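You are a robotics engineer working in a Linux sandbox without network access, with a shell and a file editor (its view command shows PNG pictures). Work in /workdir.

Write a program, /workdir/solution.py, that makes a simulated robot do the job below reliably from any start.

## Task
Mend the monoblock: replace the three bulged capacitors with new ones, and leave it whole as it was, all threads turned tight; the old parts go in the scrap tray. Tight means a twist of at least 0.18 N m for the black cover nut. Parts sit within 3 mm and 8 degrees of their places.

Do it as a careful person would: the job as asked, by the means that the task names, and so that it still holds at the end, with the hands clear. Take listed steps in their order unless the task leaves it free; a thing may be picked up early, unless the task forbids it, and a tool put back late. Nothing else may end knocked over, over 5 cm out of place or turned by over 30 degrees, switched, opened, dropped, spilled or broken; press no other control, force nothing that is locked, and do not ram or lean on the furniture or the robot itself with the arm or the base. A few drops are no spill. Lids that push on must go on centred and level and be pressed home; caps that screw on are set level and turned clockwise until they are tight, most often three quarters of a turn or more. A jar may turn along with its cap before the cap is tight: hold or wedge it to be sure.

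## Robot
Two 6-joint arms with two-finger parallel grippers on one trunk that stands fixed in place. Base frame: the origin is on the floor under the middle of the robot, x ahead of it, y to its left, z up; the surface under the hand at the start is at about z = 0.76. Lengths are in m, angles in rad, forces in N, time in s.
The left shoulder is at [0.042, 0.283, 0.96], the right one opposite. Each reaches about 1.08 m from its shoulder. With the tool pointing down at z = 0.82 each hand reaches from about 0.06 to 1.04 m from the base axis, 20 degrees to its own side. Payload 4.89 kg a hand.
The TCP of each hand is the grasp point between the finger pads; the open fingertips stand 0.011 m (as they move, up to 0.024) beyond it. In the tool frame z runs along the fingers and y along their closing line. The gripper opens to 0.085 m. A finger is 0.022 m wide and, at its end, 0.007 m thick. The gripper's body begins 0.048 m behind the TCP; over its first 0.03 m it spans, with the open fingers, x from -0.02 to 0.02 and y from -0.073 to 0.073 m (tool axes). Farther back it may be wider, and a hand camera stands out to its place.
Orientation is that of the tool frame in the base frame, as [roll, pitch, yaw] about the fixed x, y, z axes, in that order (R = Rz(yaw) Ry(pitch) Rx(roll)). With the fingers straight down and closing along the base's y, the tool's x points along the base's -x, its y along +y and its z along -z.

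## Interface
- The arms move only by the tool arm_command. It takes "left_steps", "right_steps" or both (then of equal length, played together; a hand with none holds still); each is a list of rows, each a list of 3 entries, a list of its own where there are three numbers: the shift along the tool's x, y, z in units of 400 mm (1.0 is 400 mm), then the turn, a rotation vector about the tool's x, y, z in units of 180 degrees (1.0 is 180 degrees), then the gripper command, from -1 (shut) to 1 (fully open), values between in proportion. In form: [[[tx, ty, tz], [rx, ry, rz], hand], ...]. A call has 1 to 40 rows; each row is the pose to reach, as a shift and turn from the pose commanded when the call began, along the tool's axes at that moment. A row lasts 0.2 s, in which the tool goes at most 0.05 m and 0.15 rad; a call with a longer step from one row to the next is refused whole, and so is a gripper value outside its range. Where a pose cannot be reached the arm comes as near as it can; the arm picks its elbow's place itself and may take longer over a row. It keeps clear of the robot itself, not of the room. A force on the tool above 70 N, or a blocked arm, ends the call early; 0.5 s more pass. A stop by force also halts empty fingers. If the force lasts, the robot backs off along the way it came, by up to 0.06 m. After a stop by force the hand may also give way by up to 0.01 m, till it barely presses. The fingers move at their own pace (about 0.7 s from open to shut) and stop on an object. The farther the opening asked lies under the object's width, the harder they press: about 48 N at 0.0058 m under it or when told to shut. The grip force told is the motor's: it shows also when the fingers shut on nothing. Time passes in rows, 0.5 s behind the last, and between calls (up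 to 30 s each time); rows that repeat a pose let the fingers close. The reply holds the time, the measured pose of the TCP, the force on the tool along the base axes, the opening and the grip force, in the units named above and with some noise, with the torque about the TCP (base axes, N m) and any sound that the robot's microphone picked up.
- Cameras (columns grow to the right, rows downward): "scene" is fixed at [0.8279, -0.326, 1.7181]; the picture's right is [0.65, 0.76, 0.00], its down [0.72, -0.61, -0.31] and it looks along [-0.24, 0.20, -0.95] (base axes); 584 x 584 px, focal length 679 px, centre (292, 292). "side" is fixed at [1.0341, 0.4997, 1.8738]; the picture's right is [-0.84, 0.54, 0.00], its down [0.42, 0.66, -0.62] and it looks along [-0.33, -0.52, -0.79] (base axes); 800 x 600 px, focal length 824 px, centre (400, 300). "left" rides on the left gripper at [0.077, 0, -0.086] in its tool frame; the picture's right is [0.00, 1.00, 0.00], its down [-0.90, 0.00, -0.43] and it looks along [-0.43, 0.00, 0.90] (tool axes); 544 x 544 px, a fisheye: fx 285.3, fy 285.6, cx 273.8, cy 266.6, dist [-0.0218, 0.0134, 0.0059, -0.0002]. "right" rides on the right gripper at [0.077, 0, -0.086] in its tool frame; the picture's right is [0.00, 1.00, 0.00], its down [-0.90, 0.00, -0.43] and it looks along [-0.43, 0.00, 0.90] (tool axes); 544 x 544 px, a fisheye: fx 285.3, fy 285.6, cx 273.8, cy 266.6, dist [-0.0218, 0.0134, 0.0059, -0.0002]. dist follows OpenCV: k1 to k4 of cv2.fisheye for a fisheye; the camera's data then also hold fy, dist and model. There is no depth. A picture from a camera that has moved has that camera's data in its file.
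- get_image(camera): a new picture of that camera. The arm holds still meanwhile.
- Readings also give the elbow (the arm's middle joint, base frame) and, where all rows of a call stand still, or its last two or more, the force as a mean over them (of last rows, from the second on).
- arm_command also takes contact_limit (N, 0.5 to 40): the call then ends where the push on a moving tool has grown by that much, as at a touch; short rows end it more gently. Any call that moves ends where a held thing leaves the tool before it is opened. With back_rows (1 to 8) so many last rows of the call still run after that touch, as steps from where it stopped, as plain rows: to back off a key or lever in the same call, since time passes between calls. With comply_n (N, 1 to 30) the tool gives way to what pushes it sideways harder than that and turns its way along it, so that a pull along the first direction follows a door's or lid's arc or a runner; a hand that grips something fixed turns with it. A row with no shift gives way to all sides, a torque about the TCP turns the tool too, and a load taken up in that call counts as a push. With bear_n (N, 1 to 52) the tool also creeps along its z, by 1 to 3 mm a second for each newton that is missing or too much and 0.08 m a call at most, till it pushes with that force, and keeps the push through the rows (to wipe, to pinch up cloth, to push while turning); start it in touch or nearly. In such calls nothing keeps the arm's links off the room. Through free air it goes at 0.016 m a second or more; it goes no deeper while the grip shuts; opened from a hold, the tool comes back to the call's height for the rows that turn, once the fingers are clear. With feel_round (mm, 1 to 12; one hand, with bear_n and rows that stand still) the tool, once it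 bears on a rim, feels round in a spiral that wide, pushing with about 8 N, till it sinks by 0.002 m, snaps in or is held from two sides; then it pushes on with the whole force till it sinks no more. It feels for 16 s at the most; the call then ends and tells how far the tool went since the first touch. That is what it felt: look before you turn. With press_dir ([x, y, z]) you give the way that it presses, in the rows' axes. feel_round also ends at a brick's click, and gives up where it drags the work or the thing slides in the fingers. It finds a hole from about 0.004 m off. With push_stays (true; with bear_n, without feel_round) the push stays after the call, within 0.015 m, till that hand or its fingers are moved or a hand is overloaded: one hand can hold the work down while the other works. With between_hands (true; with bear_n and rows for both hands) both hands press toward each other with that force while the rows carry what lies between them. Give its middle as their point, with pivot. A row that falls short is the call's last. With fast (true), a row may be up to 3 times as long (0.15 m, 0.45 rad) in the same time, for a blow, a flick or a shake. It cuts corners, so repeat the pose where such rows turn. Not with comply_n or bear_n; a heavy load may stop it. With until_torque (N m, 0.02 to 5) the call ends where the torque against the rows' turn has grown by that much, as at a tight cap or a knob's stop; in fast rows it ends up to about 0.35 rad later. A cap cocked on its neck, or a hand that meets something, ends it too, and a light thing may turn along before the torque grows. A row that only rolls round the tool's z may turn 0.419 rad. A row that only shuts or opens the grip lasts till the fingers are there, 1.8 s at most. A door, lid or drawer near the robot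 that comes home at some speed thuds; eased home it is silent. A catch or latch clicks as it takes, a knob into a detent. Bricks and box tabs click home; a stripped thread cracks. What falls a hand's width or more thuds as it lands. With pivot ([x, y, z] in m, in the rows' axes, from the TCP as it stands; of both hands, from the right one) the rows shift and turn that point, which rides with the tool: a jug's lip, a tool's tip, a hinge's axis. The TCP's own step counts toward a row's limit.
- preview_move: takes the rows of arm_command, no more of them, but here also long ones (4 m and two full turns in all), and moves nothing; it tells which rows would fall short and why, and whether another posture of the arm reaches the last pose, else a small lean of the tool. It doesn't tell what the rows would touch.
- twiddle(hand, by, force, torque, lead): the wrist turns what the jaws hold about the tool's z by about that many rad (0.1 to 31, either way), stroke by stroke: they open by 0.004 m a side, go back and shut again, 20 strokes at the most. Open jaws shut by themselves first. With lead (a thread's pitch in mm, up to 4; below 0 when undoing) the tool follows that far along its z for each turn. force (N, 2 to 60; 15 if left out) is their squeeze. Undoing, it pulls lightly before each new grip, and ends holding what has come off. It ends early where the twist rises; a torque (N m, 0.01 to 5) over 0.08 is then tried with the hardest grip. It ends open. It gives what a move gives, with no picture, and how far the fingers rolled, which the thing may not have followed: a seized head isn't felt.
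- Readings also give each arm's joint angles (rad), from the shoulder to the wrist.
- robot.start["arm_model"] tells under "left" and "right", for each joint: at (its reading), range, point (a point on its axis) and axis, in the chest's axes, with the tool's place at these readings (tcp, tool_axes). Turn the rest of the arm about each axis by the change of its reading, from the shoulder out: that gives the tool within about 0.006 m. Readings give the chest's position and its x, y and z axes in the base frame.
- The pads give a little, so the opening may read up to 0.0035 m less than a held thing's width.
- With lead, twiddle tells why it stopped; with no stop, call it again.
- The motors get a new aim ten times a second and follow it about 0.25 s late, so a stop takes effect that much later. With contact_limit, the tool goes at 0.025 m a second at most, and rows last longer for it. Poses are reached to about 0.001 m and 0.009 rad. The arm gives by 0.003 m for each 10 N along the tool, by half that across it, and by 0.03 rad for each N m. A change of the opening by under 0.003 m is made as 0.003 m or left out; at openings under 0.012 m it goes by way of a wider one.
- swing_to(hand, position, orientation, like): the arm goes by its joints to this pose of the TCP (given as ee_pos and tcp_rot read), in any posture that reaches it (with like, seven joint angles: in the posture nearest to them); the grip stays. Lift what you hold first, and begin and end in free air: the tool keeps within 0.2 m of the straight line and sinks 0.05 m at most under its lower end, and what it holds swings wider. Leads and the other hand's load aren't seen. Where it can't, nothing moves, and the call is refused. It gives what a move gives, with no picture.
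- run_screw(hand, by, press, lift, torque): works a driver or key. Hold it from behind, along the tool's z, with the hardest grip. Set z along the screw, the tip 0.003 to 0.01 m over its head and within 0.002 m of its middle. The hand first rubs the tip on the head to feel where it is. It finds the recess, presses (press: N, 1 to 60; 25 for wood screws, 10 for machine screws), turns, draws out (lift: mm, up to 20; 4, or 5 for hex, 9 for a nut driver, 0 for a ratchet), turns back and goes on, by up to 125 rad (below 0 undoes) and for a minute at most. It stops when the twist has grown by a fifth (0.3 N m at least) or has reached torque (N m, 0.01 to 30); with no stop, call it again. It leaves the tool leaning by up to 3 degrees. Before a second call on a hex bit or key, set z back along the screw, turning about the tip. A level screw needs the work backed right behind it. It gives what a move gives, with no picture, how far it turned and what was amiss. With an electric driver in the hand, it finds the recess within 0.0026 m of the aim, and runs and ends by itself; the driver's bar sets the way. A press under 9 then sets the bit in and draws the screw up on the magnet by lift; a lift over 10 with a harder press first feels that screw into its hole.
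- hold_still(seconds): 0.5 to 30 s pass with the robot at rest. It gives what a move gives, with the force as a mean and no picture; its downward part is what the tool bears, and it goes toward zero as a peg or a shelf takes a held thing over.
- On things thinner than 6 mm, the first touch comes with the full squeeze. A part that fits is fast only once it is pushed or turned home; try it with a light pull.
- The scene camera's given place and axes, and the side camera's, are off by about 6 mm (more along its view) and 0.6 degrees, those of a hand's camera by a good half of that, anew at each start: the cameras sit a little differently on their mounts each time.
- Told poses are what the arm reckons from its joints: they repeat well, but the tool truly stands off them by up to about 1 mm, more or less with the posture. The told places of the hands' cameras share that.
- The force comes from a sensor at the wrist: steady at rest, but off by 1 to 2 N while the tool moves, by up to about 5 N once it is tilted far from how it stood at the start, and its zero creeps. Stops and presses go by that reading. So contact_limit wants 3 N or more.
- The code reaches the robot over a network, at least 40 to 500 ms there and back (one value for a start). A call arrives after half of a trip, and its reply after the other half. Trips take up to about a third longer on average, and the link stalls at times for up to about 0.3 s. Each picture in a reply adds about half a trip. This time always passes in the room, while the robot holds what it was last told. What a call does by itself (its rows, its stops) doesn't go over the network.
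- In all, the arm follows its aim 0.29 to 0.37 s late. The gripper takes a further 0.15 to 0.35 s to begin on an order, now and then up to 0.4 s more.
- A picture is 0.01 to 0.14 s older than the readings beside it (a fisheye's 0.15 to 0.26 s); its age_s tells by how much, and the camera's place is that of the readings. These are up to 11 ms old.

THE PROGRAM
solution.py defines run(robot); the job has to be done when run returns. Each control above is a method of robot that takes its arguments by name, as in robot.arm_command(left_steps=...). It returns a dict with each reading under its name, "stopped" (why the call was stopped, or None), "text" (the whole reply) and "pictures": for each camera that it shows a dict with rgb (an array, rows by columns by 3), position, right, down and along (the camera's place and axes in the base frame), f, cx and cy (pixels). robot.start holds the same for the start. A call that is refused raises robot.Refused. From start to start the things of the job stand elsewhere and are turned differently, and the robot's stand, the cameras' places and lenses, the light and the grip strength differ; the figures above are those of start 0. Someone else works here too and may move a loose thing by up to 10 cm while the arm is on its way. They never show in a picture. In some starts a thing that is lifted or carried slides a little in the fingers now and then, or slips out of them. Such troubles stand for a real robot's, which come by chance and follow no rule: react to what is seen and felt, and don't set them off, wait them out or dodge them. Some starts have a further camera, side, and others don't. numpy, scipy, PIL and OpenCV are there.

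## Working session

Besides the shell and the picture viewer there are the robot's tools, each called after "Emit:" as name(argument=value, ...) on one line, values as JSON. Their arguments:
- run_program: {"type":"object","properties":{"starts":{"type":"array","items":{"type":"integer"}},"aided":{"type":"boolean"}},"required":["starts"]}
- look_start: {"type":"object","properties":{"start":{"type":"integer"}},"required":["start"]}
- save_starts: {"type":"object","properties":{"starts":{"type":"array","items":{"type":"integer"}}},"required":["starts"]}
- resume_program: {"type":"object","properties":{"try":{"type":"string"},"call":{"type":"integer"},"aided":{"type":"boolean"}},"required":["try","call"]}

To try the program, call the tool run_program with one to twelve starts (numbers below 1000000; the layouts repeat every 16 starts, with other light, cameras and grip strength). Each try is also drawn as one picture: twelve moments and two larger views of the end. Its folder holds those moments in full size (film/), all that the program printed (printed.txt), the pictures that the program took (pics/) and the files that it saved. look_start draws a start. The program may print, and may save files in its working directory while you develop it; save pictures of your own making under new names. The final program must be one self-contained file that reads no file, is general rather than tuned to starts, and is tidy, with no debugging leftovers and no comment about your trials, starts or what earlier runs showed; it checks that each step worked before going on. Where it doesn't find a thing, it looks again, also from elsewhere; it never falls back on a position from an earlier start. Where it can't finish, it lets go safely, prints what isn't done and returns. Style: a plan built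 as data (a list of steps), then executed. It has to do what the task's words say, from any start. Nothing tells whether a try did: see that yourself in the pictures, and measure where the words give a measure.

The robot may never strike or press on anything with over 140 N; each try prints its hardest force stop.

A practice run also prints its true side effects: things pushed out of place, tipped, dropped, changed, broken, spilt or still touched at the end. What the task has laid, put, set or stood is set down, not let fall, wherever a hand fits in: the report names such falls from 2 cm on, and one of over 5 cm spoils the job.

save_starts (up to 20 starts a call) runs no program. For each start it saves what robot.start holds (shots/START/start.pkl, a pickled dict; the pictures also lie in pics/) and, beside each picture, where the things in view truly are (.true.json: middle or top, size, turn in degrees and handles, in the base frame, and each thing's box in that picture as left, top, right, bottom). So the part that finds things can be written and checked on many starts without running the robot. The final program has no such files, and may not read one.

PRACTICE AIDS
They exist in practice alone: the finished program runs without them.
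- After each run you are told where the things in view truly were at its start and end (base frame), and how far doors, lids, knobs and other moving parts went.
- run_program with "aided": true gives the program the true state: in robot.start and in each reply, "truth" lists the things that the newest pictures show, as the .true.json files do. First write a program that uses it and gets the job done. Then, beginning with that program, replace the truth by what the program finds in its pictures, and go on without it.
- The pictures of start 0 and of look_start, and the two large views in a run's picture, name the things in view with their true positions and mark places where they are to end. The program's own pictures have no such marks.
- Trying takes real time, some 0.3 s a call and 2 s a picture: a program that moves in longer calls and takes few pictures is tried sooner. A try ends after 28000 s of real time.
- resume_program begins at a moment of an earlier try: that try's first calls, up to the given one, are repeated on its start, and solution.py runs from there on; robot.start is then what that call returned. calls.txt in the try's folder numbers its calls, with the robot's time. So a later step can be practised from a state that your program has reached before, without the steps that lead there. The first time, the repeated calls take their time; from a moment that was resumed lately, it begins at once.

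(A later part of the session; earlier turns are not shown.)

```bash
cd /workdir && sed -n 308,325p dev/g_job.py && cat dev/f_skills.py && ls runs | tail -12 && cat mk.sh && cat tmp/lg.sh
```

```text
    def unscrew(self, nut):
        if nut.mounted:
            hand, half = self.grip_nut(nut, 1)
            for _ in range(int(80 / (2 * half))):
                if self.wind(hand, nut, 2 * half):
                    raise Trouble("a cover nut does not turn")
                if self.backed_off(nut) > 0.0025 and not hand.holds_fast():
                    self.lift(hand, nut, 0.012)
                    return self.put_aside(hand, taker=hand)
                self.regrip(hand, nut, -2 * half)
            raise Trouble("a cover nut does not come off")
        self.clear_away(nut)

    def start_thread(self, nut):
        """Sets a nut level on its stud and turns it till the thread has taken. Keeps hold of it."""
        if nut.fallen:
            self.clear_away(nut)


# ---------------------------------------------------------------- handling

class Worker:
    """Both arms at the bench: going, looking, picking up and setting down."""

    def __init__(self, robot, things):
        self.link = Link(robot)
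        self.hands = self.right, self.left = Hand(self.link, "right"), Hand(self.link, "left")
        self.room = Room(0.76, things)
        self.dice = np.random.default_rng(0)

    def other(self, hand):
        return self.left if hand is self.right else self.right

    def nearest(self, point):
        return min(self.hands, key=lambda hand: np.linalg.norm(point - hand.chain.base))

    def park(self, hand):
        place = pose(self.room.parking(hand.chain.base[1]), fingers_down())
        if apart(hand.aim, place) > 0.02:
            self.go(hand, place, alone=False)

    def free_fingers(self, hand):
        """Rises, with the fingers still, till they have room to go to the opening asked."""
        tools = [shifted(hand.aim, UP * z) for z in np.arange(0, 0.08, 0.01)]
        least = min(self.room.clearance(hand.aim, hand.balls()) - 0.001, 0.004)
        if rise := np.argmax(self.room.clearance(tools, hand.sweep()) > least):
            asked, hand.opening = hand.opening, hand.width
            hand.slide(hand.chain.within_reach(tools[rise], 0.002), 0.02)
            hand.opening = asked

    def go(self, hand, goal, alone=True):
        other = self.other(hand)
        if alone:
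            self.park(other)
        if np.linalg.norm(hand.aim[:3, 3] - hand.now[:3, 3]) > 0.002 and abs(hand.push) < 3:
            hand.aim = pose(hand.now[:3, 3], hand.aim[:3, :3])
        self.free_fingers(hand)
        way = [hand.aim] + route(self.room, hand, goal, arm_balls(other, other.now, other.width))
        if stopped := hand.play(way[1:]):
            reached = np.argmin(np.abs(np.array(way) - hand.now).sum((1, 2)))
            hand.slide(way[max(reached - 1, 0)], 0.01)
            raise Trouble(f"the {hand.side} arm was stopped on its way: {stopped}")

    # ---- looking

    def circle(self, hand, point, rise):
        """Pictures of a point from three sides."""
        if not hand.held:
            hand.opening = 0.085
        above = pose(point + UP * rise, fingers_down(hand.facing(point)))
        for _ in range(30):
            above = hand.chain.within_reach(above, 0.006)
            tools = [swivelled(above, above[:3, 3], turn) for turn in np.linspace(-2, 2, 11)]
            if self.room.clearance(tools, hand.balls(0.085)).min() > 0.012:
                break
            above = shifted(above, UP * 0.008)
        if abs(wrap(yaw_of(hand.aim) - yaw_of(tools[0]))) > abs(wrap(yaw_of(hand.aim) - yaw_of(tools[-1]))):
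            tools.reverse()
        self.go(hand, tools[0])
        views = [hand.look()]
        for part in (tools[1:6], tools[6:]):
            hand.play(part + part[-1:])
            views.append(hand.look())
        for view in views if hand.held else []:
            view.hide_load(hand.load_balls())
        return views

    def locate(self, hand, thing, spot=None, rise=0.05, outside=()):
        """Finds a thing from close by, above a spot of it. If it is not where it was, it is sought from higher up,
        and what shows from there counts only once a close look bears it out."""
        last, refuted = thing.frame, []
        for higher in (0.0, 0.07, 0.14):
            for afar in (higher, 0.0, 0.0):
                known = thing.frame
                views = self.circle(hand, thing.middle() if spot is None else carry(known, spot), rise + afar)
                if not thing.find(views, self.room, reach=0.13 + afar, outside=[*outside, *refuted]):
                    break
                if not afar and np.linalg.norm((thing.frame - known)[:3, 3]) < 0.025:
                    return views
            refuted += [] if thing.frame is last else [block(thing.frame, *post(0.015, 0))]
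            thing.frame = last
        raise Trouble(f"the {thing.name} is not to be seen")

    def sight(self, thing, view):
        """The thing's frame as one picture shows it; None if it is not where it is known to be."""
        frame, match = fit([view], thing.looks, thing.frame, (0.005, 0.005, 0.0001, 0, 0, 0.05), 0.006, np.eye(3))
        return frame if match > 0.6 * GOOD_MATCH and apart(frame, thing.frame) < thing.play * (1 + thing.fallen) else None

    def check_hold(self, hand):
        """Measures how the held thing sits in the fingers. Returns the picture."""
        view, slack = hand.look(), (0.003, 0.0004, 0.0015, 0.003, 0.04, 0.003)
        fits = [fit([view], hand.held.held_looks(), shifted(view.tool @ hand.hold, -UP * sag), slack, 0.006, view.tool[:3, :3])
                for sag in hand.held.sags]
        frame, match = next(one for one in fits if one[1] > max(match for _, match in fits) - 0.1)
        if match > GOOD_MATCH:
            hand.hold = inverse(view.tool) @ frame
        return view

    # ---- picking up

    def choose(self, hands, thing, grasps, costs, sequel=None, least=0.0005):
        """The cheapest clear way to take a thing, for which the sequel finds a way on: hand, grasp, opening."""
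        options = []
        spans = np.array([thing.span(grasp) for grasp in grasps])
        for rank, hand in enumerate(hands):
            for span in np.unique(spans):
                for play, cost in ((0.013, 0.0), (0.005, 0.25)):
                    k = np.flatnonzero(spans == span)
                    tools = thing.frame @ grasps[k]
                    gaps = self.room.leeway(hand, tools, span + play, [thing], thing.clear_height + 0.016)
                    prices = (costs[k] + cost + 0.5 * rank + 120 * np.maximum(0.004 - gaps, 0)
                              + 0.03 * np.abs(hand.chain.joints(tools)[0][:, 5]) + (0.1 + 0.5 * thing.misses) * self.dice.random(len(k)))
                    options += [(price, hand, grasps[i], span + play) for price, i, gap in zip(prices, k, gaps) if gap > least]
        for _, hand, grasp, opening in sorted(options, key=lambda option: option[0])[:60]:
            if sequel is None or sequel(hand, grasp):
                return hand, grasp, opening
        return None

    def hover(self, hand, thing, grasp, opening):
        """Goes before a thing and makes sure that it is still there."""
        hand.opening = opening
        thing.misses += 1
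        self.go(hand, backed(thing.frame @ grasp, HOVER))
        view = hand.look()
        if all(self.sight(part, view) is None for part in self.room.things if part is thing or part.mounted and thing.mounted):
            raise Trouble(f"the {thing.name} is no longer where it was")

    def take_hold(self, hand, thing, grasp):
        """From hovering: goes in, gently, and shuts the fingers on the thing."""
        target, span = thing.frame @ grasp, thing.span(grasp)
        tips = UP * tip_depth(span)
        hand.settle(backed(target, HOVER), tips, 0.0012)
        blocked = hand.shift(target[:3, 2] * (HOVER - 0.022), 0.01, contact_limit=5)
        if not blocked:
            hand.settle(backed(target, 0.022), tips, 0.0006)
            blocked = hand.feel(target[:3, 2] * 0.022, 0.003)
        if blocked:
            if (target[:3, 3] - hand.now[:3, 3]) @ target[:3, 2] > 0.0025:
                raise Trouble(f"something is in the fingers' way to the {thing.name}")
            hand.shift(UP * 0.001)
        hand.unladen = hand.push
        if not hand.pinch(span):
            raise Trouble(f"the fingers did not close on the {thing.name}")
        hand.hold, thing.misses = inverse(grasp), 0
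        hand.hold[[0, 2], 3] = (inverse(hand.now) @ thing.frame)[[0, 2], 3]

    def lift(self, hand, thing, by, limit=15, step=0.004):
        """Lifts what the fingers grip; lets it back if it does not come free."""
        start, was = hand.aim, (thing.frame, thing.mounted)
        hand.held, hand.held_width, thing.frame, thing.mounted = thing, hand.width, None, False
        stopped = hand.shift(UP * by, step, contact_limit=limit)
        if stopped and not hand.heard("pop") or hand.push < hand.unladen - 8:
            hand.held, (thing.frame, thing.mounted) = None, was
            hand.slide(start, step, contact_limit=limit)
            raise Trouble(f"the {thing.name} does not come free")

    def pick(self, thing, hand, grasp, opening):
        self.hover(hand, thing, grasp, opening)
        self.take_hold(hand, thing, grasp)
        self.lift(hand, thing, thing.clear_height + 0.012)

    # ---- setting down

    def berths(self, hand, hold, opening, frames, costs, sequel=None):
        """Those of the frames at which the hand can set down a thing that it holds so, the cheapest first."""
        joints, spare = hand.chain.joints(frames @ inverse(hold))
        order = np.argsort(costs + 0.02 * np.abs(joints[:, 5] - hand.chain.joints(hand.aim)[0][5]))
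        frames = frames[order[spare[order] > 0.004]]
        for batch in np.array_split(frames[:2000], min(len(frames) // 100 + 1, 20)):
            gaps = self.room.leeway(hand, pose(UP * 0.004) @ batch @ inverse(hold), opening)
            yield from (frame for frame in batch[gaps > 0.004] if sequel is None or sequel(frame))

    def bring(self, hand, frame, above):
        """Carries the held thing to above a frame. Returns a picture of what is around it."""
        self.go(hand, hand.chain.within_reach(shifted(frame @ inverse(hand.hold), UP * above), 0.002))
        view = self.check_hold(hand)
        view.hide_load(hand.load_balls())
        return view

    def lower(self, hand, frame, clear=0.0):
        """Lowers the held thing to a frame till it bears. Returns how far above the frame that was."""
        near = shifted(frame @ inverse(hand.hold), UP * (clear + 0.005))
        hand.slide(shifted(near, (hand.aim[:3, 3] - near[:3, 3]) * [0, 0, 1]))
        hand.unladen = hand.push
        if not hand.slide(near, 0.005, contact_limit=5) and hand.push < hand.unladen + 3:
            hand.settle(near, hand.hold[:3, 3])
            hand.feel(-UP * (clear + 0.013), 0.0015, 3.0)
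        return hand.load_above(frame)

    def release(self, hand, frame):
        """Opens the fingers and draws them back."""
        thing, hand.held = hand.held, None
        thing.frame = frame
        hand.relax()
        hand.grip(hand.width + 0.012)
        hand.slide(hand.chain.within_reach(backed(hand.aim, HOVER), 0.002), 0.014)

    def set_down(self, hand, frames, costs, sequel=None, base=None, clear=0.0):
        """Sets the held thing down at one of the frames, which may lie on a base. Tells whether one would do."""
        tried, heights, known, sidesteps = [], [], base and base.frame, (0, 0.001, -0.001, 0.0005)
        for frame in self.berths(hand, hand.hold, hand.width + 0.016, frames, costs, sequel):
            if len(tried) < len(sidesteps) and all(apart(frame, other) > 0.015 for other in tried):
                tried.append(frame)
                view = self.bring(hand, frame, clear + 0.02)
                if base:
                    if (seen := self.sight(base, view)) is None:
                        self.locate(hand, base)
                        if apart(known, seen := base.frame) > 0.002:
                            raise Trouble(f"the {base.name} is no longer where it was")
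                        self.bring(hand, frame, clear + 0.02)
                    frame = seen @ pose((sidesteps[len(heights)], 0, 0)) @ inverse(known) @ frame
                heights.append(self.lower(hand, frame, clear))
                level_ground = not clear and len(heights) > 1 and np.ptp(heights[-2:]) < 0.0015 and heights[-1] > -0.007
                if abs(heights[-1]) < (0.003 if clear else 0.004) or level_ground:
                    self.release(hand, frame)
                    return True
                hand.shift(UP * 0.015)
        return False
034_start84
035_start102
036_start105
037_start64
038_start105
038_start32
038_start37
038_start45
038_start54
038_start64
038_start79
038_start85
#!/bin/bash
# mk.sh [final | extra python line]
cd /workdir/dev; P="a_core.py b_hand.py c_see.py d_space.py e_things.py f_skills.py g_job.py h_run.py"
if [ "$1" = final ]; then cat $P > ../solution.py; else cat $P dbg.py > ../solution.py; echo "$1" >> ../solution.py; fi
python3 -m py_compile ../solution.py
#!/bin/bash
# lg.sh run from to  (compact log)
awk -v a=$2 -v b=$3 '{ if (match($0,/^   \[[0-9]+\]/)) { n=substr($0,5,RLENGTH-5)+0 } if (n>=a && n<=b) print }' /workdir/runs/$1/log.txt | grep -v '\] pic' | sed -E "s/^ +//; s/\['contact_limit'/[cl/; s/'contact_limit'/cl/; s/\[.stopped in row ([0-9]+) \([a-z]+ hand\): (.{0,40}).*/STOP\1 \2/; s/ z\[[-0. ]*1\.\]//g" | cut -c1-${4:-150}
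```

```bash
cd /workdir && for r in runs/038_*; do echo $r; grep -E '^!!' $r/log.txt | head -12; done; cat tmp/ed.py
```

```text
runs/038_start105
!! LEFT 0 t 1322.5
runs/038_start32
!! LEFT 0 t 1452.8
runs/038_start37
!! LEFT 0 t 1603.8
runs/038_start45
!! LEFT 0 t 1641.3
runs/038_start54
!! fit a new capacitor: a new capacitor does not go into its socket
!! screw a cover nut tight: a cover nut binds above the cover
!! LEFT 0 t 1722.6
runs/038_start64
!! fit a new capacitor: a new capacitor does not sit home
!! LEFT 0 t 1568.5
runs/038_start79
!! screw a cover nut tight: the cover nut slipped out of the fingers
!! screw a cover nut tight: a cover nut does not take its thread
!! screw a cover nut tight: a cover nut does not take its thread
!! LEFT 0 t 1819.2
runs/038_start85
!! LEFT 0 t 1575.9
def sub(f,a,b):
    s=open(f'/workdir/dev/{f}.py').read(); assert s.count(a)==1,(f,s.count(a),a); open(f'/workdir/dev/{f}.py','w').write(s.replace(a,b))
def between(f,a,b,new):
    s=open(f'/workdir/dev/{f}.py').read(); assert s.count(a)==1,(f,s.count(a),a); i=s.index(a); j=s.index(b,i+len(a)) if b else len(s); open(f'/workdir/dev/{f}.py','w').write(s[:i]+new+s[j:])
```

```bash
cd /workdir && grep -nE '^==|^!!' runs/038_start79/log.txt | tail -12; n=$(grep -n 'slipped out' runs/038_start79/log.txt | head -1 | cut -d: -f1); sed -n "$((n-6)),$((n+2))p" runs/038_start79/log.txt | cut -c1-200
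```

```text
423:== step 9 fit a new capacitor call 344 wall 837
512:== step 10 fit a new capacitor call 404 wall 967
600:== step 11 fit a new capacitor call 465 wall 1095
717:== step 12 put the hold-down bar back call 548 wall 1272
755:== step 13 put the cover back call 578 wall 1321
791:== step 14 screw a cover nut tight call 607 wall 1371
923:== step 15 screw a cover nut tight call 727 wall 1769
949:!! screw a cover nut tight: the cover nut slipped out of the fingers
1024:!! screw a cover nut tight: a cover nut does not take its thread
1097:!! screw a cover nut tight: a cover nut does not take its thread
1345:== step 16 take the hands clear call 1089 wall 2873
1347:!! LEFT 0 t 1819.2
   sight cover nut<0.6675 0.2380 0.7717 y-89.9 z[-0. -0.  1.]> -> <0.6676 0.2379 0.7717 y-89.9 z[-0. -0.  1.]> m0.91
   [743] 1274.8 R n2 0.6673 0.2383 0.8210 y0.787 F -0.1 0.1 -0.6 Tz 0.01 w 0.0364 0.1 {'contact_limit': 5} 
   [744] 1277.1 R n8 0.6675 0.2383 0.7982 y0.787 F -0.3 0.4 -0.6 Tz 0.02 w 0.0364 0.0 {'contact_limit': 4.0} 
   [745] 1279.0 R n1 0.6675 0.2384 0.7993 y0.787 F 0.0 0.1 -1.0 Tz 0.01 w 0.0237 23.3  
   [746] 1280.7 R n5 0.6675 0.2382 0.8182 y0.787 F -0.5 0.2 -1.4 Tz -0.01 w 0.0237 23.5 {'contact_limit': 15} 
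   [747] 1282.3 R n27 0.6674 0.2372 0.9134 y0.787 F 0.0 0.0 -1.4 Tz 0.0 w 0.0164 0.0  ['stopped in row 5 (right hand): the held thing left the tool; the commanded pose is now the measured one']
!! screw a cover nut tight: the cover nut slipped out of the fingers
   [748] 1283.2 R n1 0.6675 0.2372 0.9134 y0.787 F -0.6 0.6 -0.9 Tz 0.0 w 0.0164 0.0  
   [749] 1284.5 R n1 0.6674 0.2372 0.9134 y0.787 F -0.2 0.6 -0.9 Tz -0.01 w 0.0244 0.0  
```

```bash
cd /workdir && cat dev/dbg.py | head -180
```

```text
import pickle, time, traceback, builtins, io, copyreg
np.set_printoptions(precision=4, suppress=True, linewidth=200)
LOG = open('log.txt', 'w', buffering=1)
def log(*a, **k): builtins.print(*a, file=LOG, **k)
def print(*a):
    log('!!', *a)
    if not (NUTS and 'slipped' in a[0]): builtins.print(*a)
_call = Link.call
TRUTH = [[]]
COUNT = [0]
T0 = time.time()
def _logged(self, name, **a):
    r = _call(self, name, **a)
    COUNT[0] += 1
    if COUNT[0] > 1450: raise RuntimeError('too long')
    if r.get('truth'): TRUTH[0] = r['truth']
    if name == 'get_image':
        d = dict(r); d['read'] = {k: v for k, v in self.last.items() if k not in ('pictures', 'truth', 'arm_model')}
        d['pictures'] = {c: dict(p, rgb=None) for c, p in r['pictures'].items()}
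        d['jpg'] = cv2.imencode('.png', np.asarray(r['pictures'][a['camera']]['rgb']))[1]
        job = JOB[0]
        if job:
            d['mount'] = {h.side: h.mount for h in job.hands}
            d['frames'] = [(t.name, t.frame) for t in job.room.things]
            d['hold'] = {h.side: (h.held.name, h.hold) for h in job.hands if h.held}
        pickle.dump(d, open('v%04d.pkl' % COUNT[0], 'wb'))
        log('   [%d] pic %s' % (COUNT[0], a['camera']))
    else:
        s = a.get('hand') or ('left' if 'left_steps' in a else 'right')
        extra = [l[:170] for l in r['text'].split('\n') if not l.startswith(('stops so far', 'left_', 'right_', 't:', 'chest', 'right joints', 'left joints'))]
        opt = {k: v for k, v in a.items() if not k.endswith('steps') and k not in ('hand', 'press_dir')}
        log('   [%d] %.1f %s n%d' % (COUNT[0], r['t'], s[0].upper(), len(a.get(s + '_steps', []))), *['%.4f' % x for x in r[s + '_ee_pos']], 'y%.3f' % wrap(r[s + '_tcp_rot'][2] + np.pi), 'F', *r[s + '_force'], 'Tz', r[s + '_ft_torque'][2],
            'w', r[s + '_grip_width'], r[s + '_grip_force'], opt or '', extra or '')
    return r
Link.call = _logged
JOB = [None]
def show(x):
    if isinstance(x, np.ndarray) and x.shape == (4, 4): return '<%.4f %.4f %.4f y%.1f z%s>' % (*x[:3, 3], np.degrees(yaw_of(x)), x[:3, 2].round(2))
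    if isinstance(x, Thing): return x.name + (show(x.frame) if x.frame is not None else '')
    if isinstance(x, Hand): return x.side
    if isinstance(x, View): return 'view'
    if isinstance(x, (list, tuple)): return '(' + ' '.join(show(y) for y in x[:4]) + ')'
    if isinstance(x, (float, np.floating)): return '%.4f' % x
    if isinstance(x, np.ndarray): return str(x) if x.size < 5 else 'arr%d' % len(x)
    return 'fn' if callable(x) else str(x)
def traced(cls, *names):
    for n in names:
        if hasattr(cls, n):
            def make(f, n=n):
                def g(self, *a, **k):
                    t0 = time.process_time()
                    r = f(self, *a, **k)
                    log('  ', n, *[show(x) for x in a if not isinstance(x, (list, View))][:3], '->', show(r) if n != 'locate' else '', ('cpu %.1f' % (time.process_time() - t0)) if n == 'choose' else 'm%.2f' % LAST[0] if n == 'sight' else '')
                    return r
                return g
            setattr(cls, n, make(getattr(cls, n)))
traced(Worker, 'locate', 'choose', 'lower', 'sight', 'set_down')
traced(Job, 'nut_work', 'examine', 'stand', 'tighten')
traced(Hand, 'holds_fast'); traced(Job, 'push_home')
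traced(Cap, 'read_stripe')
traced(Chassis, 'socket')
traced(Tray, 'contents')
_fit = fit
LAST = [0]
def fit(*a, **k):
    r = _fit(*a, **k); LAST[0] = r[1]; return r
_ch = Worker.check_hold
def _ch2(self, hand):
    old = hand.hold.copy(); r = _ch(self, hand)
    log('   hold', hand.held.name, 'match %.2f' % LAST[0], 'shift', ((hand.hold - old)[:3, 3] * 1000).round(2), 'turn', np.degrees(turn_between(old, hand.hold)).round(2)); return r
Worker.check_hold = _ch2
class _P(pickle.Pickler):
    def persistent_id(self, o):
        if isinstance(o, Link): return 'link'
        if isinstance(o, type) and globals().get(o.__name__) is o: return o.__name__
        if isinstance(o, Prism): return None
_carry_out = carry_out
STEP = [0]
def carry_out(job, name, *a):
    JOB[0] = job
    log('== step', STEP[0], name, 'call', COUNT[0], 'wall %d' % (time.time() - T0))
    for v in job.views: v.layers = {}
    views = job.views
    job.views = []
    for v in views:
        w = View.__new__(View); w.__dict__ = dict(v.__dict__, rgb=cv2.imencode('.png', v.rgb.astype(np.uint8))[1]); job.views.append(w)
    with open('state%02d.pkl' % STEP[0], 'wb') as f: _P(f).dump((COUNT[0], job))
    job.views = views
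    STEP[0] += 1
    if STEP[0] > STOP: return False
    try:
        if FLIPS and STEP[0] == 5: flip_test(job)
        if NUTS and STEP[0] == 3: return nut_test(job)
        return _carry_out(job, name, *a)
    except Exception:
        log(traceback.format_exc()); builtins.print(traceback.format_exc()[-600:]); return False
def restore(data, link):
    class U(pickle.Unpickler):
        def persistent_load(self, i): return link if i == 'link' else globals()[i]
    n, job = U(io.BytesIO(data)).load()
    for v in job.views: v.rgb = cv2.imdecode(v.rgb, 1).astype(np.float32)
    return n, job
RESUME, STOP = None, 99
DROP = 0; FLIPS = False
NUTS = 0
def nut_test(job):
    global DROP
    def on(nut):
        if nut.mounted: return
        hand, half = job.start_thread(nut)
        hand.grip(nut.width + 0.011); hand.slide(backed(hand.aim, 0.025), 0.014)
    DROP = 1.0
    a, b = job.nuts
    for k, (name, f, nut) in enumerate(([('off R', job.unscrew, a), ('off L', job.unscrew, b), ('on L', on, b), ('on R', on, a)] + [('off R', job.unscrew, a), ('on R', on, a)] * 3)[:NUTS]):
        DROPS.clear(); log('== test', k, name, 'call', COUNT[0], 'wall %d' % (time.time() - T0))
        if not _carry_out(job, name, f, nut): builtins.print('FAILED', k, name); return False
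    builtins.print('ALL OK'); return False
def flip_test(job):
    global DROP
    keep, DROP = DROP, 0
    for k, nut in enumerate(job.nuts):
        try:
            for quarter in range(k + 1):
                job.locate(job.nearest(nut.middle()), nut)
                g, c = nut.grasps()
                sel = (np.abs(c - 0.6) < 1e-6) if quarter == 0 else c == 3
                way = job.choose([job.nearest(nut.middle())], nut, g[sel], c[sel]); job.pick(nut, *way); hand = way[0]
                frames = job.room.free_spots(nut.balls()[:, :3], 'black', np.arange(4) * QUARTER, 0.025)
                rest = on_its_side(0.012, 0, hand.hold) @ pose(-UP * Nut.HEAD) if quarter == 0 else pose(-UP * 0.0048) @ Nut.FLIP
                ok = job.set_down(hand, frames @ rest, np.linalg.norm(frames[:, :3, 3] - hand.now[:3, 3], axis=1))
                log('!! FLIPPED', k, quarter, ok, show(nut)); nut.fallen = True
        except Trouble as e: log('!! flip test', e); job.let_go()
        nut.drop(shifted(nut.frame, UP * 0.05))
        log('!! RIGHTED', _carry_out(job, 'right', job.clear_away, nut), show(nut))
    DROP = keep
_lift = Worker.lift
FUSE = [None]; DICE = [None]; DROPS = {}
def _lift2(self, hand, thing, *a, **k):
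    if DICE[0] is None: DICE[0] = np.random.default_rng(int(abs(hand.link.robot.start['left_joint angles'][1]) * 1e4) + int(thing.frame[0, 3] * 1e5))
    FUSE[0] = int(DICE[0].integers(8, 24)) + max(0, 0 if thing.name != 'cover' else int(DICE[0].integers(0, 14))) if DICE[0].random() < DROP * (0 if NUTS else 0.5) ** DROPS.get(thing.name, 0) else None
    return _lift(self, hand, thing, *a, **k)
Worker.lift = _lift2
_release = Worker.release
def _release2(self, *a):
    FUSE[0] = None
    return _release(self, *a)
Worker.release = _release2
def _dropping(self, name, **a):
    key = 'left_steps' if 'left_steps' in a else 'right_steps'
    hand = JOB[0] and getattr(JOB[0], key[:-6])
    if name == 'arm_command' and FUSE[0] is not None and hand.held:
        rows = a[key]
        if FUSE[0] >= len(rows) or 'bear_n' in a or a.get('contact_limit') == 40: FUSE[0] = max(FUSE[0] - len(rows), 0)
        else:
            k, FUSE[0] = FUSE[0], None; DROPS[hand.held.name] = DROPS.get(hand.held.name, 0) + 1
            wide = (hand.held_width + 0.012) / 0.085 * 2 - 1
            rows = rows[:k] + [[r[0], r[1], wide] for r in rows[k:k + 3]]
            _logged(self, name, **{key: rows})
            r = _logged(self, name, **{key: [[[0, 0, 0], [0, 0, 0], -1]]})
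            log('!! DROPPED', hand.held.name, show(hand.now @ hand.hold)); r['stopped'] = 'dropped'
            return r
    return _logged(self, name, **a)
Link.call = _dropping
def run(robot):
    if robot.start['t'] > 0:
        import glob
        best = []
        for f in [f for pattern in RESUME for f in glob.glob('/workdir/runs/' + pattern)]:
            n, job = restore(open(f, 'rb').read(), Link(robot))
            t = float([l for l in open(f[:-11] + 'calls.txt') if l.startswith('%d ' % n)][0].split()[1])
            best.append((sum(np.linalg.norm(h.aim[:3, 3] - h.now[:3, 3]) for h in job.hands) + 0.001 * abs(t - robot.start['t']), f, n, job))
        off, f, COUNT[0], job = min(best, key=lambda b: b[0]); STEP[0] = int(f[-6:-4]); print('resumed', f[13:], '%.4f' % off)
    else: job = Job(robot)
    steps = plan(job)[STEP[0]:]
    while steps and carry_out(job, *steps[0]): steps.pop(0)
    print('LEFT', len(steps), 't', job.link.last['t'])
```

```bash
cd /workdir && sed -n 949,1130p runs/038_start79/log.txt | grep -v '\] pic' | sed -E "s/^ +//; s/\['contact_limit'/[cl/; s/'contact_limit'/cl/; s/\[.stopped in row ([0-9]+) \([a-z]+ hand\): (.{0,40}).*/STOP\1 \2/; s/ z\[[-0. ]*1\.\]//g" | cut -c1-140
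```

```text
!! screw a cover nut tight: the cover nut slipped out of the fingers
[748] 1283.2 R n1 0.6675 0.2372 0.9134 y0.787 F -0.6 0.6 -0.9 Tz 0.0 w 0.0164 0.0  
[749] 1284.5 R n1 0.6674 0.2372 0.9134 y0.787 F -0.2 0.6 -0.9 Tz -0.01 w 0.0244 0.0  
[750] 1286.6 R n7 0.6579 0.2263 0.9435 y0.787 F -0.3 -0.2 -1.0 Tz -0.01 w 0.0244 0.1 {cl: 15} 
[751] 1290.7 R n17 0.5005 -0.4504 1.0994 y0.004 F -0.2 0.4 -0.8 Tz 0.0 w 0.0244 0.1  
[752] 1294.2 L n14 0.6724 0.2414 0.9599 y1.734 F -0.4 -0.2 0.9 Tz -0.04 w 0.0853 0.0  
[754] 1296.3 L n6 0.6722 0.2414 0.9597 y-0.266 F 0.5 -0.1 0.7 Tz -0.03 w 0.0853 0.2  
[756] 1298.2 L n6 0.6723 0.2413 0.9598 y-2.273 F 0.5 0.0 0.7 Tz -0.03 w 0.0853 0.0  
[758] 1305.9 L n4 0.6687 0.2381 0.8448 y-2.271 F 0.6 -0.2 1.3 Tz -0.04 w 0.0853 0.0  
[760] 1307.9 L n6 0.6688 0.2377 0.8450 y-0.269 F 0.7 -0.5 0.6 Tz -0.05 w 0.0853 0.1  
[762] 1309.9 L n6 0.6691 0.2377 0.8452 y1.732 F 0.6 0.0 0.7 Tz -0.04 w 0.0853 0.0  
locate left cover nut<0.6695 0.2375 0.7716 y-0.0> ->  
nut_work cover nut<0.6695 0.2375 0.7716 y-0.0> -> (right 0.0000 2.8000) 
[764] 1319.4 L n14 0.4948 0.4455 1.1006 y0.028 F 0.8 -0.5 0.3 Tz -0.04 w 0.0853 0.0  
[765] 1322.7 R n13 0.7377 -0.0940 0.8995 y-1.547 F 0.1 0.2 -0.9 Tz 0.01 w 0.0853 0.1  
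[767] 1324.7 R n6 0.7378 -0.0938 0.9000 y0.449 F -0.1 0.3 -0.7 Tz 0.0 w 0.0853 0.0  
[769] 1326.7 R n6 0.7381 -0.0936 0.9003 y2.449 F 0.2 0.3 -1.2 Tz 0.0 w 0.0853 0.2  
locate right cover<0.7383 -0.0106 0.8020 y-0.9> [ 0.    -0.083  0.053] ->  
[771] 1330.0 R n12 0.6696 0.2380 0.8357 y2.823 F -0.7 0.2 -0.2 Tz 0.02 w 0.0853 0.0  
[773] 1332.0 R n6 0.6693 0.2378 0.8352 y0.824 F 0.0 0.1 -0.7 Tz 0.01 w 0.0853 0.2  
[775] 1334.0 R n6 0.6694 0.2376 0.8353 y-1.177 F 0.2 0.5 -0.7 Tz 0.01 w 0.0853 0.0  
locate right cover nut<0.6689 0.2380 0.7714 y-0.0> ->  
choose cover nut<0.6689 0.2380 0.7714 y-0.0> arr24 arr24 -> (right <0.0000 0.0000 0.0277 y-105.0> 0.0370) cpu 0.0
[777] 1339.6 R n20 0.6694 0.2379 0.8388 y1.308 F -0.4 0.8 -0.3 Tz 0.0 w 0.0368 0.1  
sight cover nut<0.6689 0.2380 0.7714 y-0.0> -> <0.6692 0.2382 0.7714 y-0.0> m0.82
[779] 1341.2 R n2 0.6694 0.2380 0.8208 y1.306 F 0.1 0.3 -0.5 Tz 0.01 w 0.0368 0.1 {cl: 5} 
[780] 1343.5 R n8 0.6694 0.2379 0.7993 y1.306 F -0.1 0.5 -0.3 Tz 0.02 w 0.0368 0.2 {cl: 4.0} 
[781] 1344.9 R n1 0.6695 0.2379 0.7995 y1.315 F -0.3 0.5 -0.3 Tz 0.02 w 0.0232 23.4  
[782] 1346.6 R n5 0.6693 0.2380 0.8182 y1.315 F 0.5 0.1 -1.1 Tz -0.01 w 0.0232 22.8 {cl: 15} 
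[783] 1352.4 R n24 0.7380 -0.0935 0.9078 y-3.034 F 0.1 0.6 -0.7 Tz 0.01 w 0.0232 22.9  
hold cover nut match 0.90 shift [-0.54 -0.03  0.06] turn [-0.    0.08 -0.  ]
sight cover<0.7383 -0.0106 0.8020 y-0.9> -> None m0.81
[785] 1354.6 R n7 0.7376 -0.0937 0.9144 y2.451 F 0.2 0.2 -1.5 Tz -0.01 w 0.0232 23.0  
[787] 1356.6 R n6 0.7376 -0.0939 0.9147 y0.452 F -0.4 0.3 -1.3 Tz 0.01 w 0.0232 22.6  
[789] 1358.6 R n6 0.7377 -0.0932 0.9142 y-1.550 F 0.1 0.4 -0.8 Tz 0.0 w 0.0232 23.3  
locate right cover<0.7381 -0.0105 0.8019 y-0.9> [ 0.    -0.083  0.053] ->  
[791] 1366.9 R n37 0.7374 -0.0931 0.9077 y-3.030 F -0.1 0.0 -0.7 Tz 0.0 w 0.0232 23.3  
hold cover nut match 0.74 shift [ 1.26 -0.02  0.63] turn [-0.    0.14  0.  ]
sight cover<0.7381 -0.0105 0.8019 y-0.9> -> None m0.86
[793] 1369.2 R n7 0.7373 -0.0934 0.9147 y2.451 F -0.2 0.1 -1.3 Tz -0.01 w 0.0232 23.2  
[795] 1371.5 R n6 0.7373 -0.0935 0.9143 y0.449 F -0.1 0.2 -1.2 Tz -0.01 w 0.0232 22.9  
[797] 1373.4 R n6 0.7373 -0.0935 0.9146 y-1.548 F -0.3 0.1 -1.2 Tz 0.0 w 0.0232 23.1  
locate right cover<0.7384 -0.0105 0.8018 y-0.8> [ 0.    -0.083  0.053] ->  
[799] 1381.8 R n37 0.7374 -0.0938 0.9085 y-3.036 F 0.0 0.6 -1.0 Tz 0.02 w 0.0232 23.2  
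hold cover nut match 0.82 shift [-0.15 -0.01  0.48] turn [-0.    0.37 -0.  ]
sight cover<0.7384 -0.0105 0.8018 y-0.8> -> None m0.91
[801] 1384.1 R n7 0.7373 -0.0935 0.9149 y2.455 F 0.0 0.3 -1.2 Tz -0.01 w 0.0232 23.0  
[803] 1386.1 R n6 0.7373 -0.0935 0.9145 y0.451 F -0.1 0.1 -1.1 Tz -0.01 w 0.0232 22.5  
[805] 1388.0 R n6 0.7375 -0.0937 0.9142 y-1.547 F -0.2 0.1 -1.1 Tz 0.0 w 0.0232 22.9  
locate right cover<0.7381 -0.0106 0.8018 y-0.8> [ 0.    -0.083  0.053] ->  
!! screw a cover nut tight: a cover nut does not take its thread
[807] 1393.4 R n20 0.6972 0.1493 0.8216 y-1.827 F -0.1 0.6 -0.6 Tz 0.02 w 0.0232 23.0  
hold cover nut match 0.86 shift [-0.14  0.    0.52] turn [-0.   0.4 -0. ]
[809] 1394.6 R n1 0.6972 0.1492 0.8217 y-1.827 F -0.3 0.3 -0.5 Tz 0.02 w 0.0232 23.3  
[810] 1395.8 R n3 0.6978 0.1493 0.8069 y-1.827 F -0.1 0.5 -0.6 Tz 0.02 w 0.0232 23.1 {cl: 5} 
[811] 1396.9 R n2 0.6978 0.1493 0.8072 y-1.827 F -0.1 0.4 -0.6 Tz 0.02 w 0.0232 23.0  
[812] 1398.0 R n2 0.6967 0.1492 0.8069 y-1.827 F 0.3 0.4 -0.5 Tz 0.01 w 0.0232 23.4  
[813] 1399.1 R n2 0.6978 0.1491 0.8078 y-1.827 F -0.1 0.5 -1.0 Tz 0.01 w 0.0232 23.4  
[814] 1400.8 R n9 0.6976 0.1493 0.8022 y-1.827 F 0.1 0.4 -0.1 Tz 0.02 w 0.0232 23.2 {cl: 3.0} STOP6 the force on the tool changed by as much
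lower right <0.6975 0.1494 0.7724 y-179.9> 0.0000 -> 0.0000 
[815] 1401.7 R n1 0.6976 0.1493 0.8022 y-1.827 F -0.4 0.2 -0.1 Tz 0.02 w 0.0232 22.8  
[816] 1403.0 R n1 0.6976 0.1494 0.8022 y-1.828 F 0.0 0.1 -0.5 Tz 0.02 w 0.0356 0.0  
[817] 1404.2 R n3 0.6979 0.1494 0.8421 y-1.828 F 0.1 0.3 -0.9 Tz -0.01 w 0.0356 0.1  
set_down right arr5384 arr5384 -> True 
sight cover nut<0.6975 0.1494 0.7724 y-179.9> -> <0.6977 0.1487 0.7724 y-179.9> m0.87
nut_work cover nut<0.6975 0.1494 0.7724 y-179.9> -> (right 0.0000 2.8000) 
[819] 1407.8 R n13 0.7373 -0.0944 0.8998 y-1.547 F 0.2 0.3 -0.6 Tz 0.01 w 0.0853 0.2  
[821] 1409.8 R n6 0.7373 -0.0944 0.8997 y0.449 F -0.5 0.6 -0.5 Tz 0.01 w 0.0853 0.0  
[823] 1411.8 R n6 0.7374 -0.0944 0.8997 y2.449 F -0.2 0.5 -0.5 Tz 0.02 w 0.0853 0.1  
locate right cover<0.7383 -0.0105 0.8020 y-0.8> [ 0.    -0.083  0.053] ->  
[825] 1414.5 R n9 0.6971 0.1491 0.8689 y2.732 F -0.1 0.3 -0.7 Tz 0.02 w 0.0853 0.0  
[827] 1416.5 R n6 0.6972 0.1492 0.8689 y0.734 F 0.0 0.2 -0.7 Tz 0.01 w 0.0853 0.1  
[829] 1418.4 R n6 0.6970 0.1492 0.8685 y-1.271 F 0.0 0.4 -0.5 Tz 0.01 w 0.0853 0.1  
locate right cover nut<0.6977 0.1485 0.7715 y-179.9> ->  
choose cover nut<0.6977 0.1485 0.7715 y-179.9> arr24 arr24 -> (right <0.0000 0.0000 0.0277 y45.0> 0.0370) cpu 0.0
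[831] 1424.5 R n22 0.6974 0.1478 0.8391 y0.789 F -0.3 0.6 -0.5 Tz 0.02 w 0.0368 0.0  
sight cover nut<0.6977 0.1485 0.7715 y-179.9> -> <0.6980 0.1486 0.7715 y-179.9> m0.85
[833] 1426.0 R n2 0.6975 0.1480 0.8214 y0.789 F -0.1 0.6 -0.5 Tz 0.01 w 0.0368 0.0 {cl: 5} 
[834] 1428.3 R n8 0.6973 0.1480 0.7991 y0.789 F -0.1 0.5 -0.9 Tz 0.01 w 0.0368 0.0 {cl: 4.0} 
[835] 1430.4 R n1 0.6972 0.1481 0.7991 y0.789 F -0.2 0.3 -0.9 Tz 0.01 w 0.0232 22.9  
[836] 1432.1 R n5 0.6980 0.1483 0.8180 y0.789 F 0.0 0.2 -1.3 Tz -0.01 w 0.0232 22.4 {cl: 15} 
[837] 1438.4 R n27 0.7378 -0.0941 0.9078 y-3.036 F -0.7 0.0 -1.0 Tz 0.02 w 0.0232 23.2  
hold cover nut match 0.93 shift [-0.34 -0.05 -0.  ] turn [-0.    0.06 -0.  ]
sight cover<0.7383 -0.0105 0.8020 y-0.8> -> None m0.89
[839] 1440.7 R n7 0.7376 -0.0942 0.9152 y2.454 F -0.1 0.0 -1.7 Tz -0.01 w 0.0232 22.7  
[841] 1442.6 R n6 0.7376 -0.0942 0.9147 y0.454 F -0.2 0.2 -1.5 Tz 0.0 w 0.0232 23.0  
[843] 1444.8 R n6 0.7376 -0.0942 0.9149 y-1.552 F 0.2 0.2 -1.3 Tz 0.0 w 0.0232 23.2  
locate right cover<0.7388 -0.0107 0.8021 y-1.2> [ 0.    -0.083  0.053] ->  
[845] 1453.2 R n37 0.7378 -0.0946 0.9073 y-3.034 F 0.0 0.3 -0.7 Tz 0.01 w 0.0232 23.0  
hold cover nut match 0.74 shift [1.34 0.   0.73] turn [-0.    0.23 -0.  ]
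sight cover<0.7388 -0.0107 0.8021 y-1.2> -> None m0.90
[847] 1455.5 R n7 0.7377 -0.0948 0.9148 y2.454 F -0.3 0.0 -1.4 Tz -0.01 w 0.0232 23.3  
[849] 1457.4 R n6 0.7378 -0.0946 0.9150 y0.454 F 0.0 0.3 -1.5 Tz 0.0 w 0.0232 23.6  
[851] 1459.4 R n6 0.7375 -0.0943 0.9146 y-1.550 F 0.3 0.1 -1.4 Tz 0.0 w 0.0232 23.0  
locate right cover<0.7385 -0.0105 0.8019 y-1.0> [ 0.    -0.083  0.053] ->  
[853] 1467.7 R n37 0.7373 -0.0930 0.9080 y-3.036 F -0.1 0.0 -1.3 Tz 0.01 w 0.0232 23.2  
hold cover nut match 0.83 shift [-0.16 -0.01  0.52] turn [-0.    0.42 -0.  ]
sight cover<0.7385 -0.0105 0.8019 y-1.0> -> None m0.91
[855] 1470.0 R n7 0.7372 -0.0941 0.9147 y2.451 F -0.3 0.3 -1.9 Tz -0.01 w 0.0232 22.6  
[857] 1471.9 R n6 0.7372 -0.0941 0.9147 y0.451 F 0.0 0.3 -1.2 Tz 0.01 w 0.0232 23.5  
[859] 1473.9 R n6 0.7370 -0.0940 0.9151 y-1.545 F -0.2 -0.2 -1.4 Tz 0.0 w 0.0232 23.0  
locate right cover<0.7385 -0.0108 0.8022 y-0.9> [ 0.    -0.083  0.053] ->  
!! screw a cover nut tight: a cover nut does not take its thread
[861] 1479.2 R n20 0.6972 0.1491 0.8209 y-0.786 F -0.3 0.3 -1.2 Tz 0.03 w 0.0232 23.4  
hold cover nut match 0.88 shift [-0.15 -0.02  0.43] turn [-0.    0.36  0.  ]
[863] 1480.2 R n1 0.6973 0.1492 0.8209 y-0.786 F 0.0 0.1 -1.4 Tz 0.03 w 0.0232 22.6  
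[864] 1481.5 R n3 0.6973 0.1490 0.8066 y-0.786 F 0.1 0.1 -0.8 Tz 0.02 w 0.0232 23.2 {cl: 5} 
[865] 1482.6 R n2 0.6973 0.1499 0.8064 y-0.786 F -0.1 0.1 -1.1 Tz 0.02 w 0.0232 23.1  
[866] 1483.7 R n2 0.6974 0.1498 0.8065 y-0.786 F 0.1 0.1 -1.2 Tz 0.02 w 0.0232 22.7  
[867] 1484.7 R n2 0.6974 0.1490 0.8064 y-0.786 F -0.2 0.1 -0.8 Tz 0.02 w 0.0232 23.1  
[868] 1486.4 R n9 0.6976 0.1489 0.8020 y-0.786 F -0.2 -0.1 -0.2 Tz 0.01 w 0.0232 23.7 {cl: 3.0} STOP6 the force on the tool changed by as mu
lower right <0.6975 0.1494 0.7724 y90.1> 0.0000 -> 0.0004 
[869] 1487.3 R n1 0.6976 0.1489 0.8020 y-0.786 F 0.2 0.1 -0.5 Tz 0.01 w 0.0232 23.0  
[870] 1488.6 R n1 0.6976 0.1489 0.8021 y-0.786 F -0.2 0.1 -0.7 Tz 0.02 w 0.0356 0.1  
[871] 1489.8 R n3 0.6969 0.1496 0.8420 y-0.786 F 0.2 0.1 -1.0 Tz -0.01 w 0.0356 0.0  
set_down right arr5388 arr5388 -> True 
sight cover nut<0.6975 0.1494 0.7724 y90.1> -> <0.6978 0.1483 0.7724 y90.1> m0.81
nut_work cover nut<0.6975 0.1494 0.7724 y90.1> -> (right 0.0000 2.8000) 
[873] 1493.4 R n13 0.7368 -0.0942 0.9001 y-1.545 F 0.1 0.2 -1.1 Tz 0.02 w 0.0853 0.1  
[875] 1495.4 R n6 0.7368 -0.0941 0.9001 y0.456 F 0.3 0.0 -1.0 Tz 0.01 w 0.0853 0.0  
[877] 1497.5 R n6 0.7371 -0.0941 0.9003 y2.451 F -0.4 0.1 -1.1 Tz 0.01 w 0.0853 0.0  
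locate right cover<0.7380 -0.0107 0.8019 y-0.9> [ 0.    -0.083  0.053] ->  
[879] 1500.2 R n9 0.6971 0.1496 0.8689 y2.727 F 0.0 0.3 -0.9 Tz 0.01 w 0.0853 0.1  
[881] 1502.2 R n6 0.6971 0.1497 0.8689 y0.732 F 0.4 -0.2 -1.2 Tz 0.0 w 0.0853 0.0  
[883] 1504.2 R n6 0.6971 0.1495 0.8681 y-1.269 F 0.2 -0.2 -0.6 Tz 0.01 w 0.0853 0.0  
locate right cover nut<0.6983 0.1481 0.7716 y90.1> ->  
choose cover nut<0.6983 0.1481 0.7716 y90.1> arr24 arr24 -> (right <0.0000 0.0000 0.0277 y165.0> 0.0370) cpu 0.0
[885] 1511.1 R n26 0.6975 0.1486 0.8391 y1.313 F 0.4 0.2 -0.9 Tz 0.01 w 0.0372 0.0  
```

```bash
cd /workdir && sed -n 1131,1215p runs/038_start79/log.txt | grep -v '\] pic' | grep -vE '^ +\[' | cut -c1-140; cat tmp/env.py; grep -n "play" dev/e_things.py; for r in runs/03[2-8]_*; do [ -f $r/log.txt ] && echo $r $(grep -c 'sight cover<.*None' $r/log.txt) $(grep -c 'sight chassis<.*None' $r/log.txt) $(grep -c 'sight .*None' $r/log.txt); done
```

```text
   sight cover nut<0.6983 0.1481 0.7716 y90.1 z[0. 0. 1.]> -> <0.6984 0.1483 0.7716 y90.1 z[-0.  0.  1.]> m0.81
   hold cover nut match 0.92 shift [-0.27 -0.04  0.11] turn [-0.    0.06 -0.  ]
   sight cover<0.7380 -0.0107 0.8019 y-0.9 z[ 0. -0.  1.]> -> <0.7352 -0.0104 0.8019 y-0.9 z[ 0. -0.  1.]> m0.90
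   lower right <0.7368 -0.0936 0.8549 y-158.8 z[0. 0. 1.]> -> -0.0015 
   holds_fast -> True 
   tighten right cover nut<0.7372 -0.0943 0.8470 y0.0 z[0. 0. 1.]> 0.0000 -> False 
import pickle,glob,sys,time,json,os
for f in os.environ.get('PARTS','a_core b_hand c_see d_space e_things f_skills g_job h_run').split():
    if os.path.exists(f'/workdir/dev/{f}.py'): exec(compile(open(f'/workdir/dev/{f}.py').read(),f'dev/{f}.py','exec'))
np.set_printoptions(precision=4,suppress=True,linewidth=170)
def ld(run,n,mount=None):
    r=pickle.load(open(f'/workdir/runs/{run}/v{n:04d}.pkl','rb')); cam=list(r['pictures'])[0]; p=r['pictures'][cam]
    if 'jpg' in r: p['rgb']=cv2.imdecode(r['jpg'],1)
    v=View(p,r.get('mount',{}).get(cam,np.eye(4)) if mount is None else mount); v.read=r['read']; v.truth=r.get('truth'); v.cam=cam; v.frames=r.get('frames'); v.hold=r.get('hold',{}).get(cam)
    if 'jpg' in r and cam in('left','right'): v.tool=tool(v,cam); v.hide(v.tool,tool_balls(v.read[cam+'_grip_width']))
    return v
def nums(run): return [int(f[-8:-4]) for f in sorted(glob.glob(f'/workdir/runs/{run}/v*.pkl'))]
def tool(v,s): return pose(v.read[s+'_ee_pos'],Rotation.from_euler('xyz',v.read[s+'_tcp_rot']).as_matrix())
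def tile(ims,cols):
    h=max(i.shape[0] for i in ims); w=max(i.shape[1] for i in ims)
    ims=[cv2.copyMakeBorder(i,0,h-i.shape[0],0,w-i.shape[1],0) for i in ims]
    while len(ims)%cols: ims.append(np.zeros_like(ims[0]))
    return np.vstack([np.hstack(ims[i:i+cols]) for i in range(0,len(ims),cols)])
def save(ims,cols,name='tmp/a.jpg'): cv2.imwrite('/workdir/'+name,np.clip(tile(ims,cols),0,255).astype(np.uint8)[:,:,::-1])
def survey(s):
    M=pickle.load(open('/workdir/tmp/mounts.pkl','rb')); run=f'013_start{s}'
    vs=[ld(run,n) for n in nums(run)]
    for v in vs: v.frame=v.told@M[s,v.cam]; v.hide(tool(v,v.cam),tool_balls(0.085))
    T={}
    for v in vs:
        for t in v.truth: T[t['name'],tuple(t.get('centre',t.get('top')))]=t
    return vs,list(T.values())
ALL=(1,2,4,7,8,9,10,11,12,13,14,15)
def draw(v,parts,frame,half=60,scale=4,at=None):
    c=v.pixels(frame[:3,3] if at is None else at); im=cv2.resize(cv2.getRectSubPix(v.rgb,(2*half,2*half),tuple(c.astype(float))),None,fx=scale,fy=scale,interpolation=cv2.INTER_CUBIC)
    for p in parts:
        for u in v.pixels(carry(frame,p.contour(carry(inverse(frame),v.eye))[0])):
            q=((u-c+half)*scale-0.5); cv2.circle(im,(int(round(q[0])),int(round(q[1]))),1,(255,255,0),-1)
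    return im
def state(run,k):
    import io
    class U(pickle.Unpickler):
        def persistent_load(self,i): return LINK if i=='link' else globals()[i]
    n,job=U(open(f'/workdir/runs/{run}/state{k:02d}.pkl','rb')).load()
    for v in job.views: v.rgb=cv2.imdecode(v.rgb,1).astype(np.float32)
    return job
class LINK: last={}
def mapim(room,views):
    ch=room.chart; pl=ch.plane(room.bench)
    st=np.array([np.where(v.sample(v.usable,pl)[...,None]>0,v.sample(v.rgb,pl),np.nan) for v in views]); im=np.nan_to_num(np.nanmedian(st,0)).astype(np.uint8)
    im=cv2.resize(im,None,fx=2.5,fy=2.5)
    for (z,d),c in zip([(z,d) for z,_,d in room.bare]+room.clutter,[(0,255,255),(0,255,0),(255,255,255),(255,0,0),(255,0,255),(0,0,255)]):
        cs=cv2.findContours((cv2.resize(d,None,fx=2.5,fy=2.5)>0).astype(np.uint8),cv2.RETR_LIST,cv2.CHAIN_APPROX_NONE)[0]; cv2.drawContours(im,cs,-1,c,1)
    return im[::-1,::-1]
36:    least_match, play, sags = GOOD_MATCH, 0.003, [0.0]
293:    play = 0.006
runs/033_start80 0 4 4
runs/033_start81 1 2 3
runs/033_start82 1 4 6
runs/033_start83 1 4 5
runs/033_start87 0 4 4
runs/033_start89 1 4 10
runs/033_start91 0 4 5
runs/033_start92 0 3 4
runs/033_start94 0 4 5
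runs/033_start95 0 4 4
runs/034_start102 1 3 4
runs/034_start105 0 3 3
runs/034_start107 0 3 4
runs/034_start72 0 3 3
runs/034_start74 0 3 3
runs/034_start76 1 3 5
runs/034_start77 1 3 4
runs/034_start78 0 3 5
runs/034_start79 0 2 2
runs/034_start84 0 3 4
runs/038_start105 0 3 3
runs/038_start32 0 3 4
runs/038_start37 0 3 3
runs/038_start45 0 3 3
runs/038_start54 2 4 6
runs/038_start64 1 3 5
runs/038_start79 6 3 9
runs/038_start85 2 3 5
```

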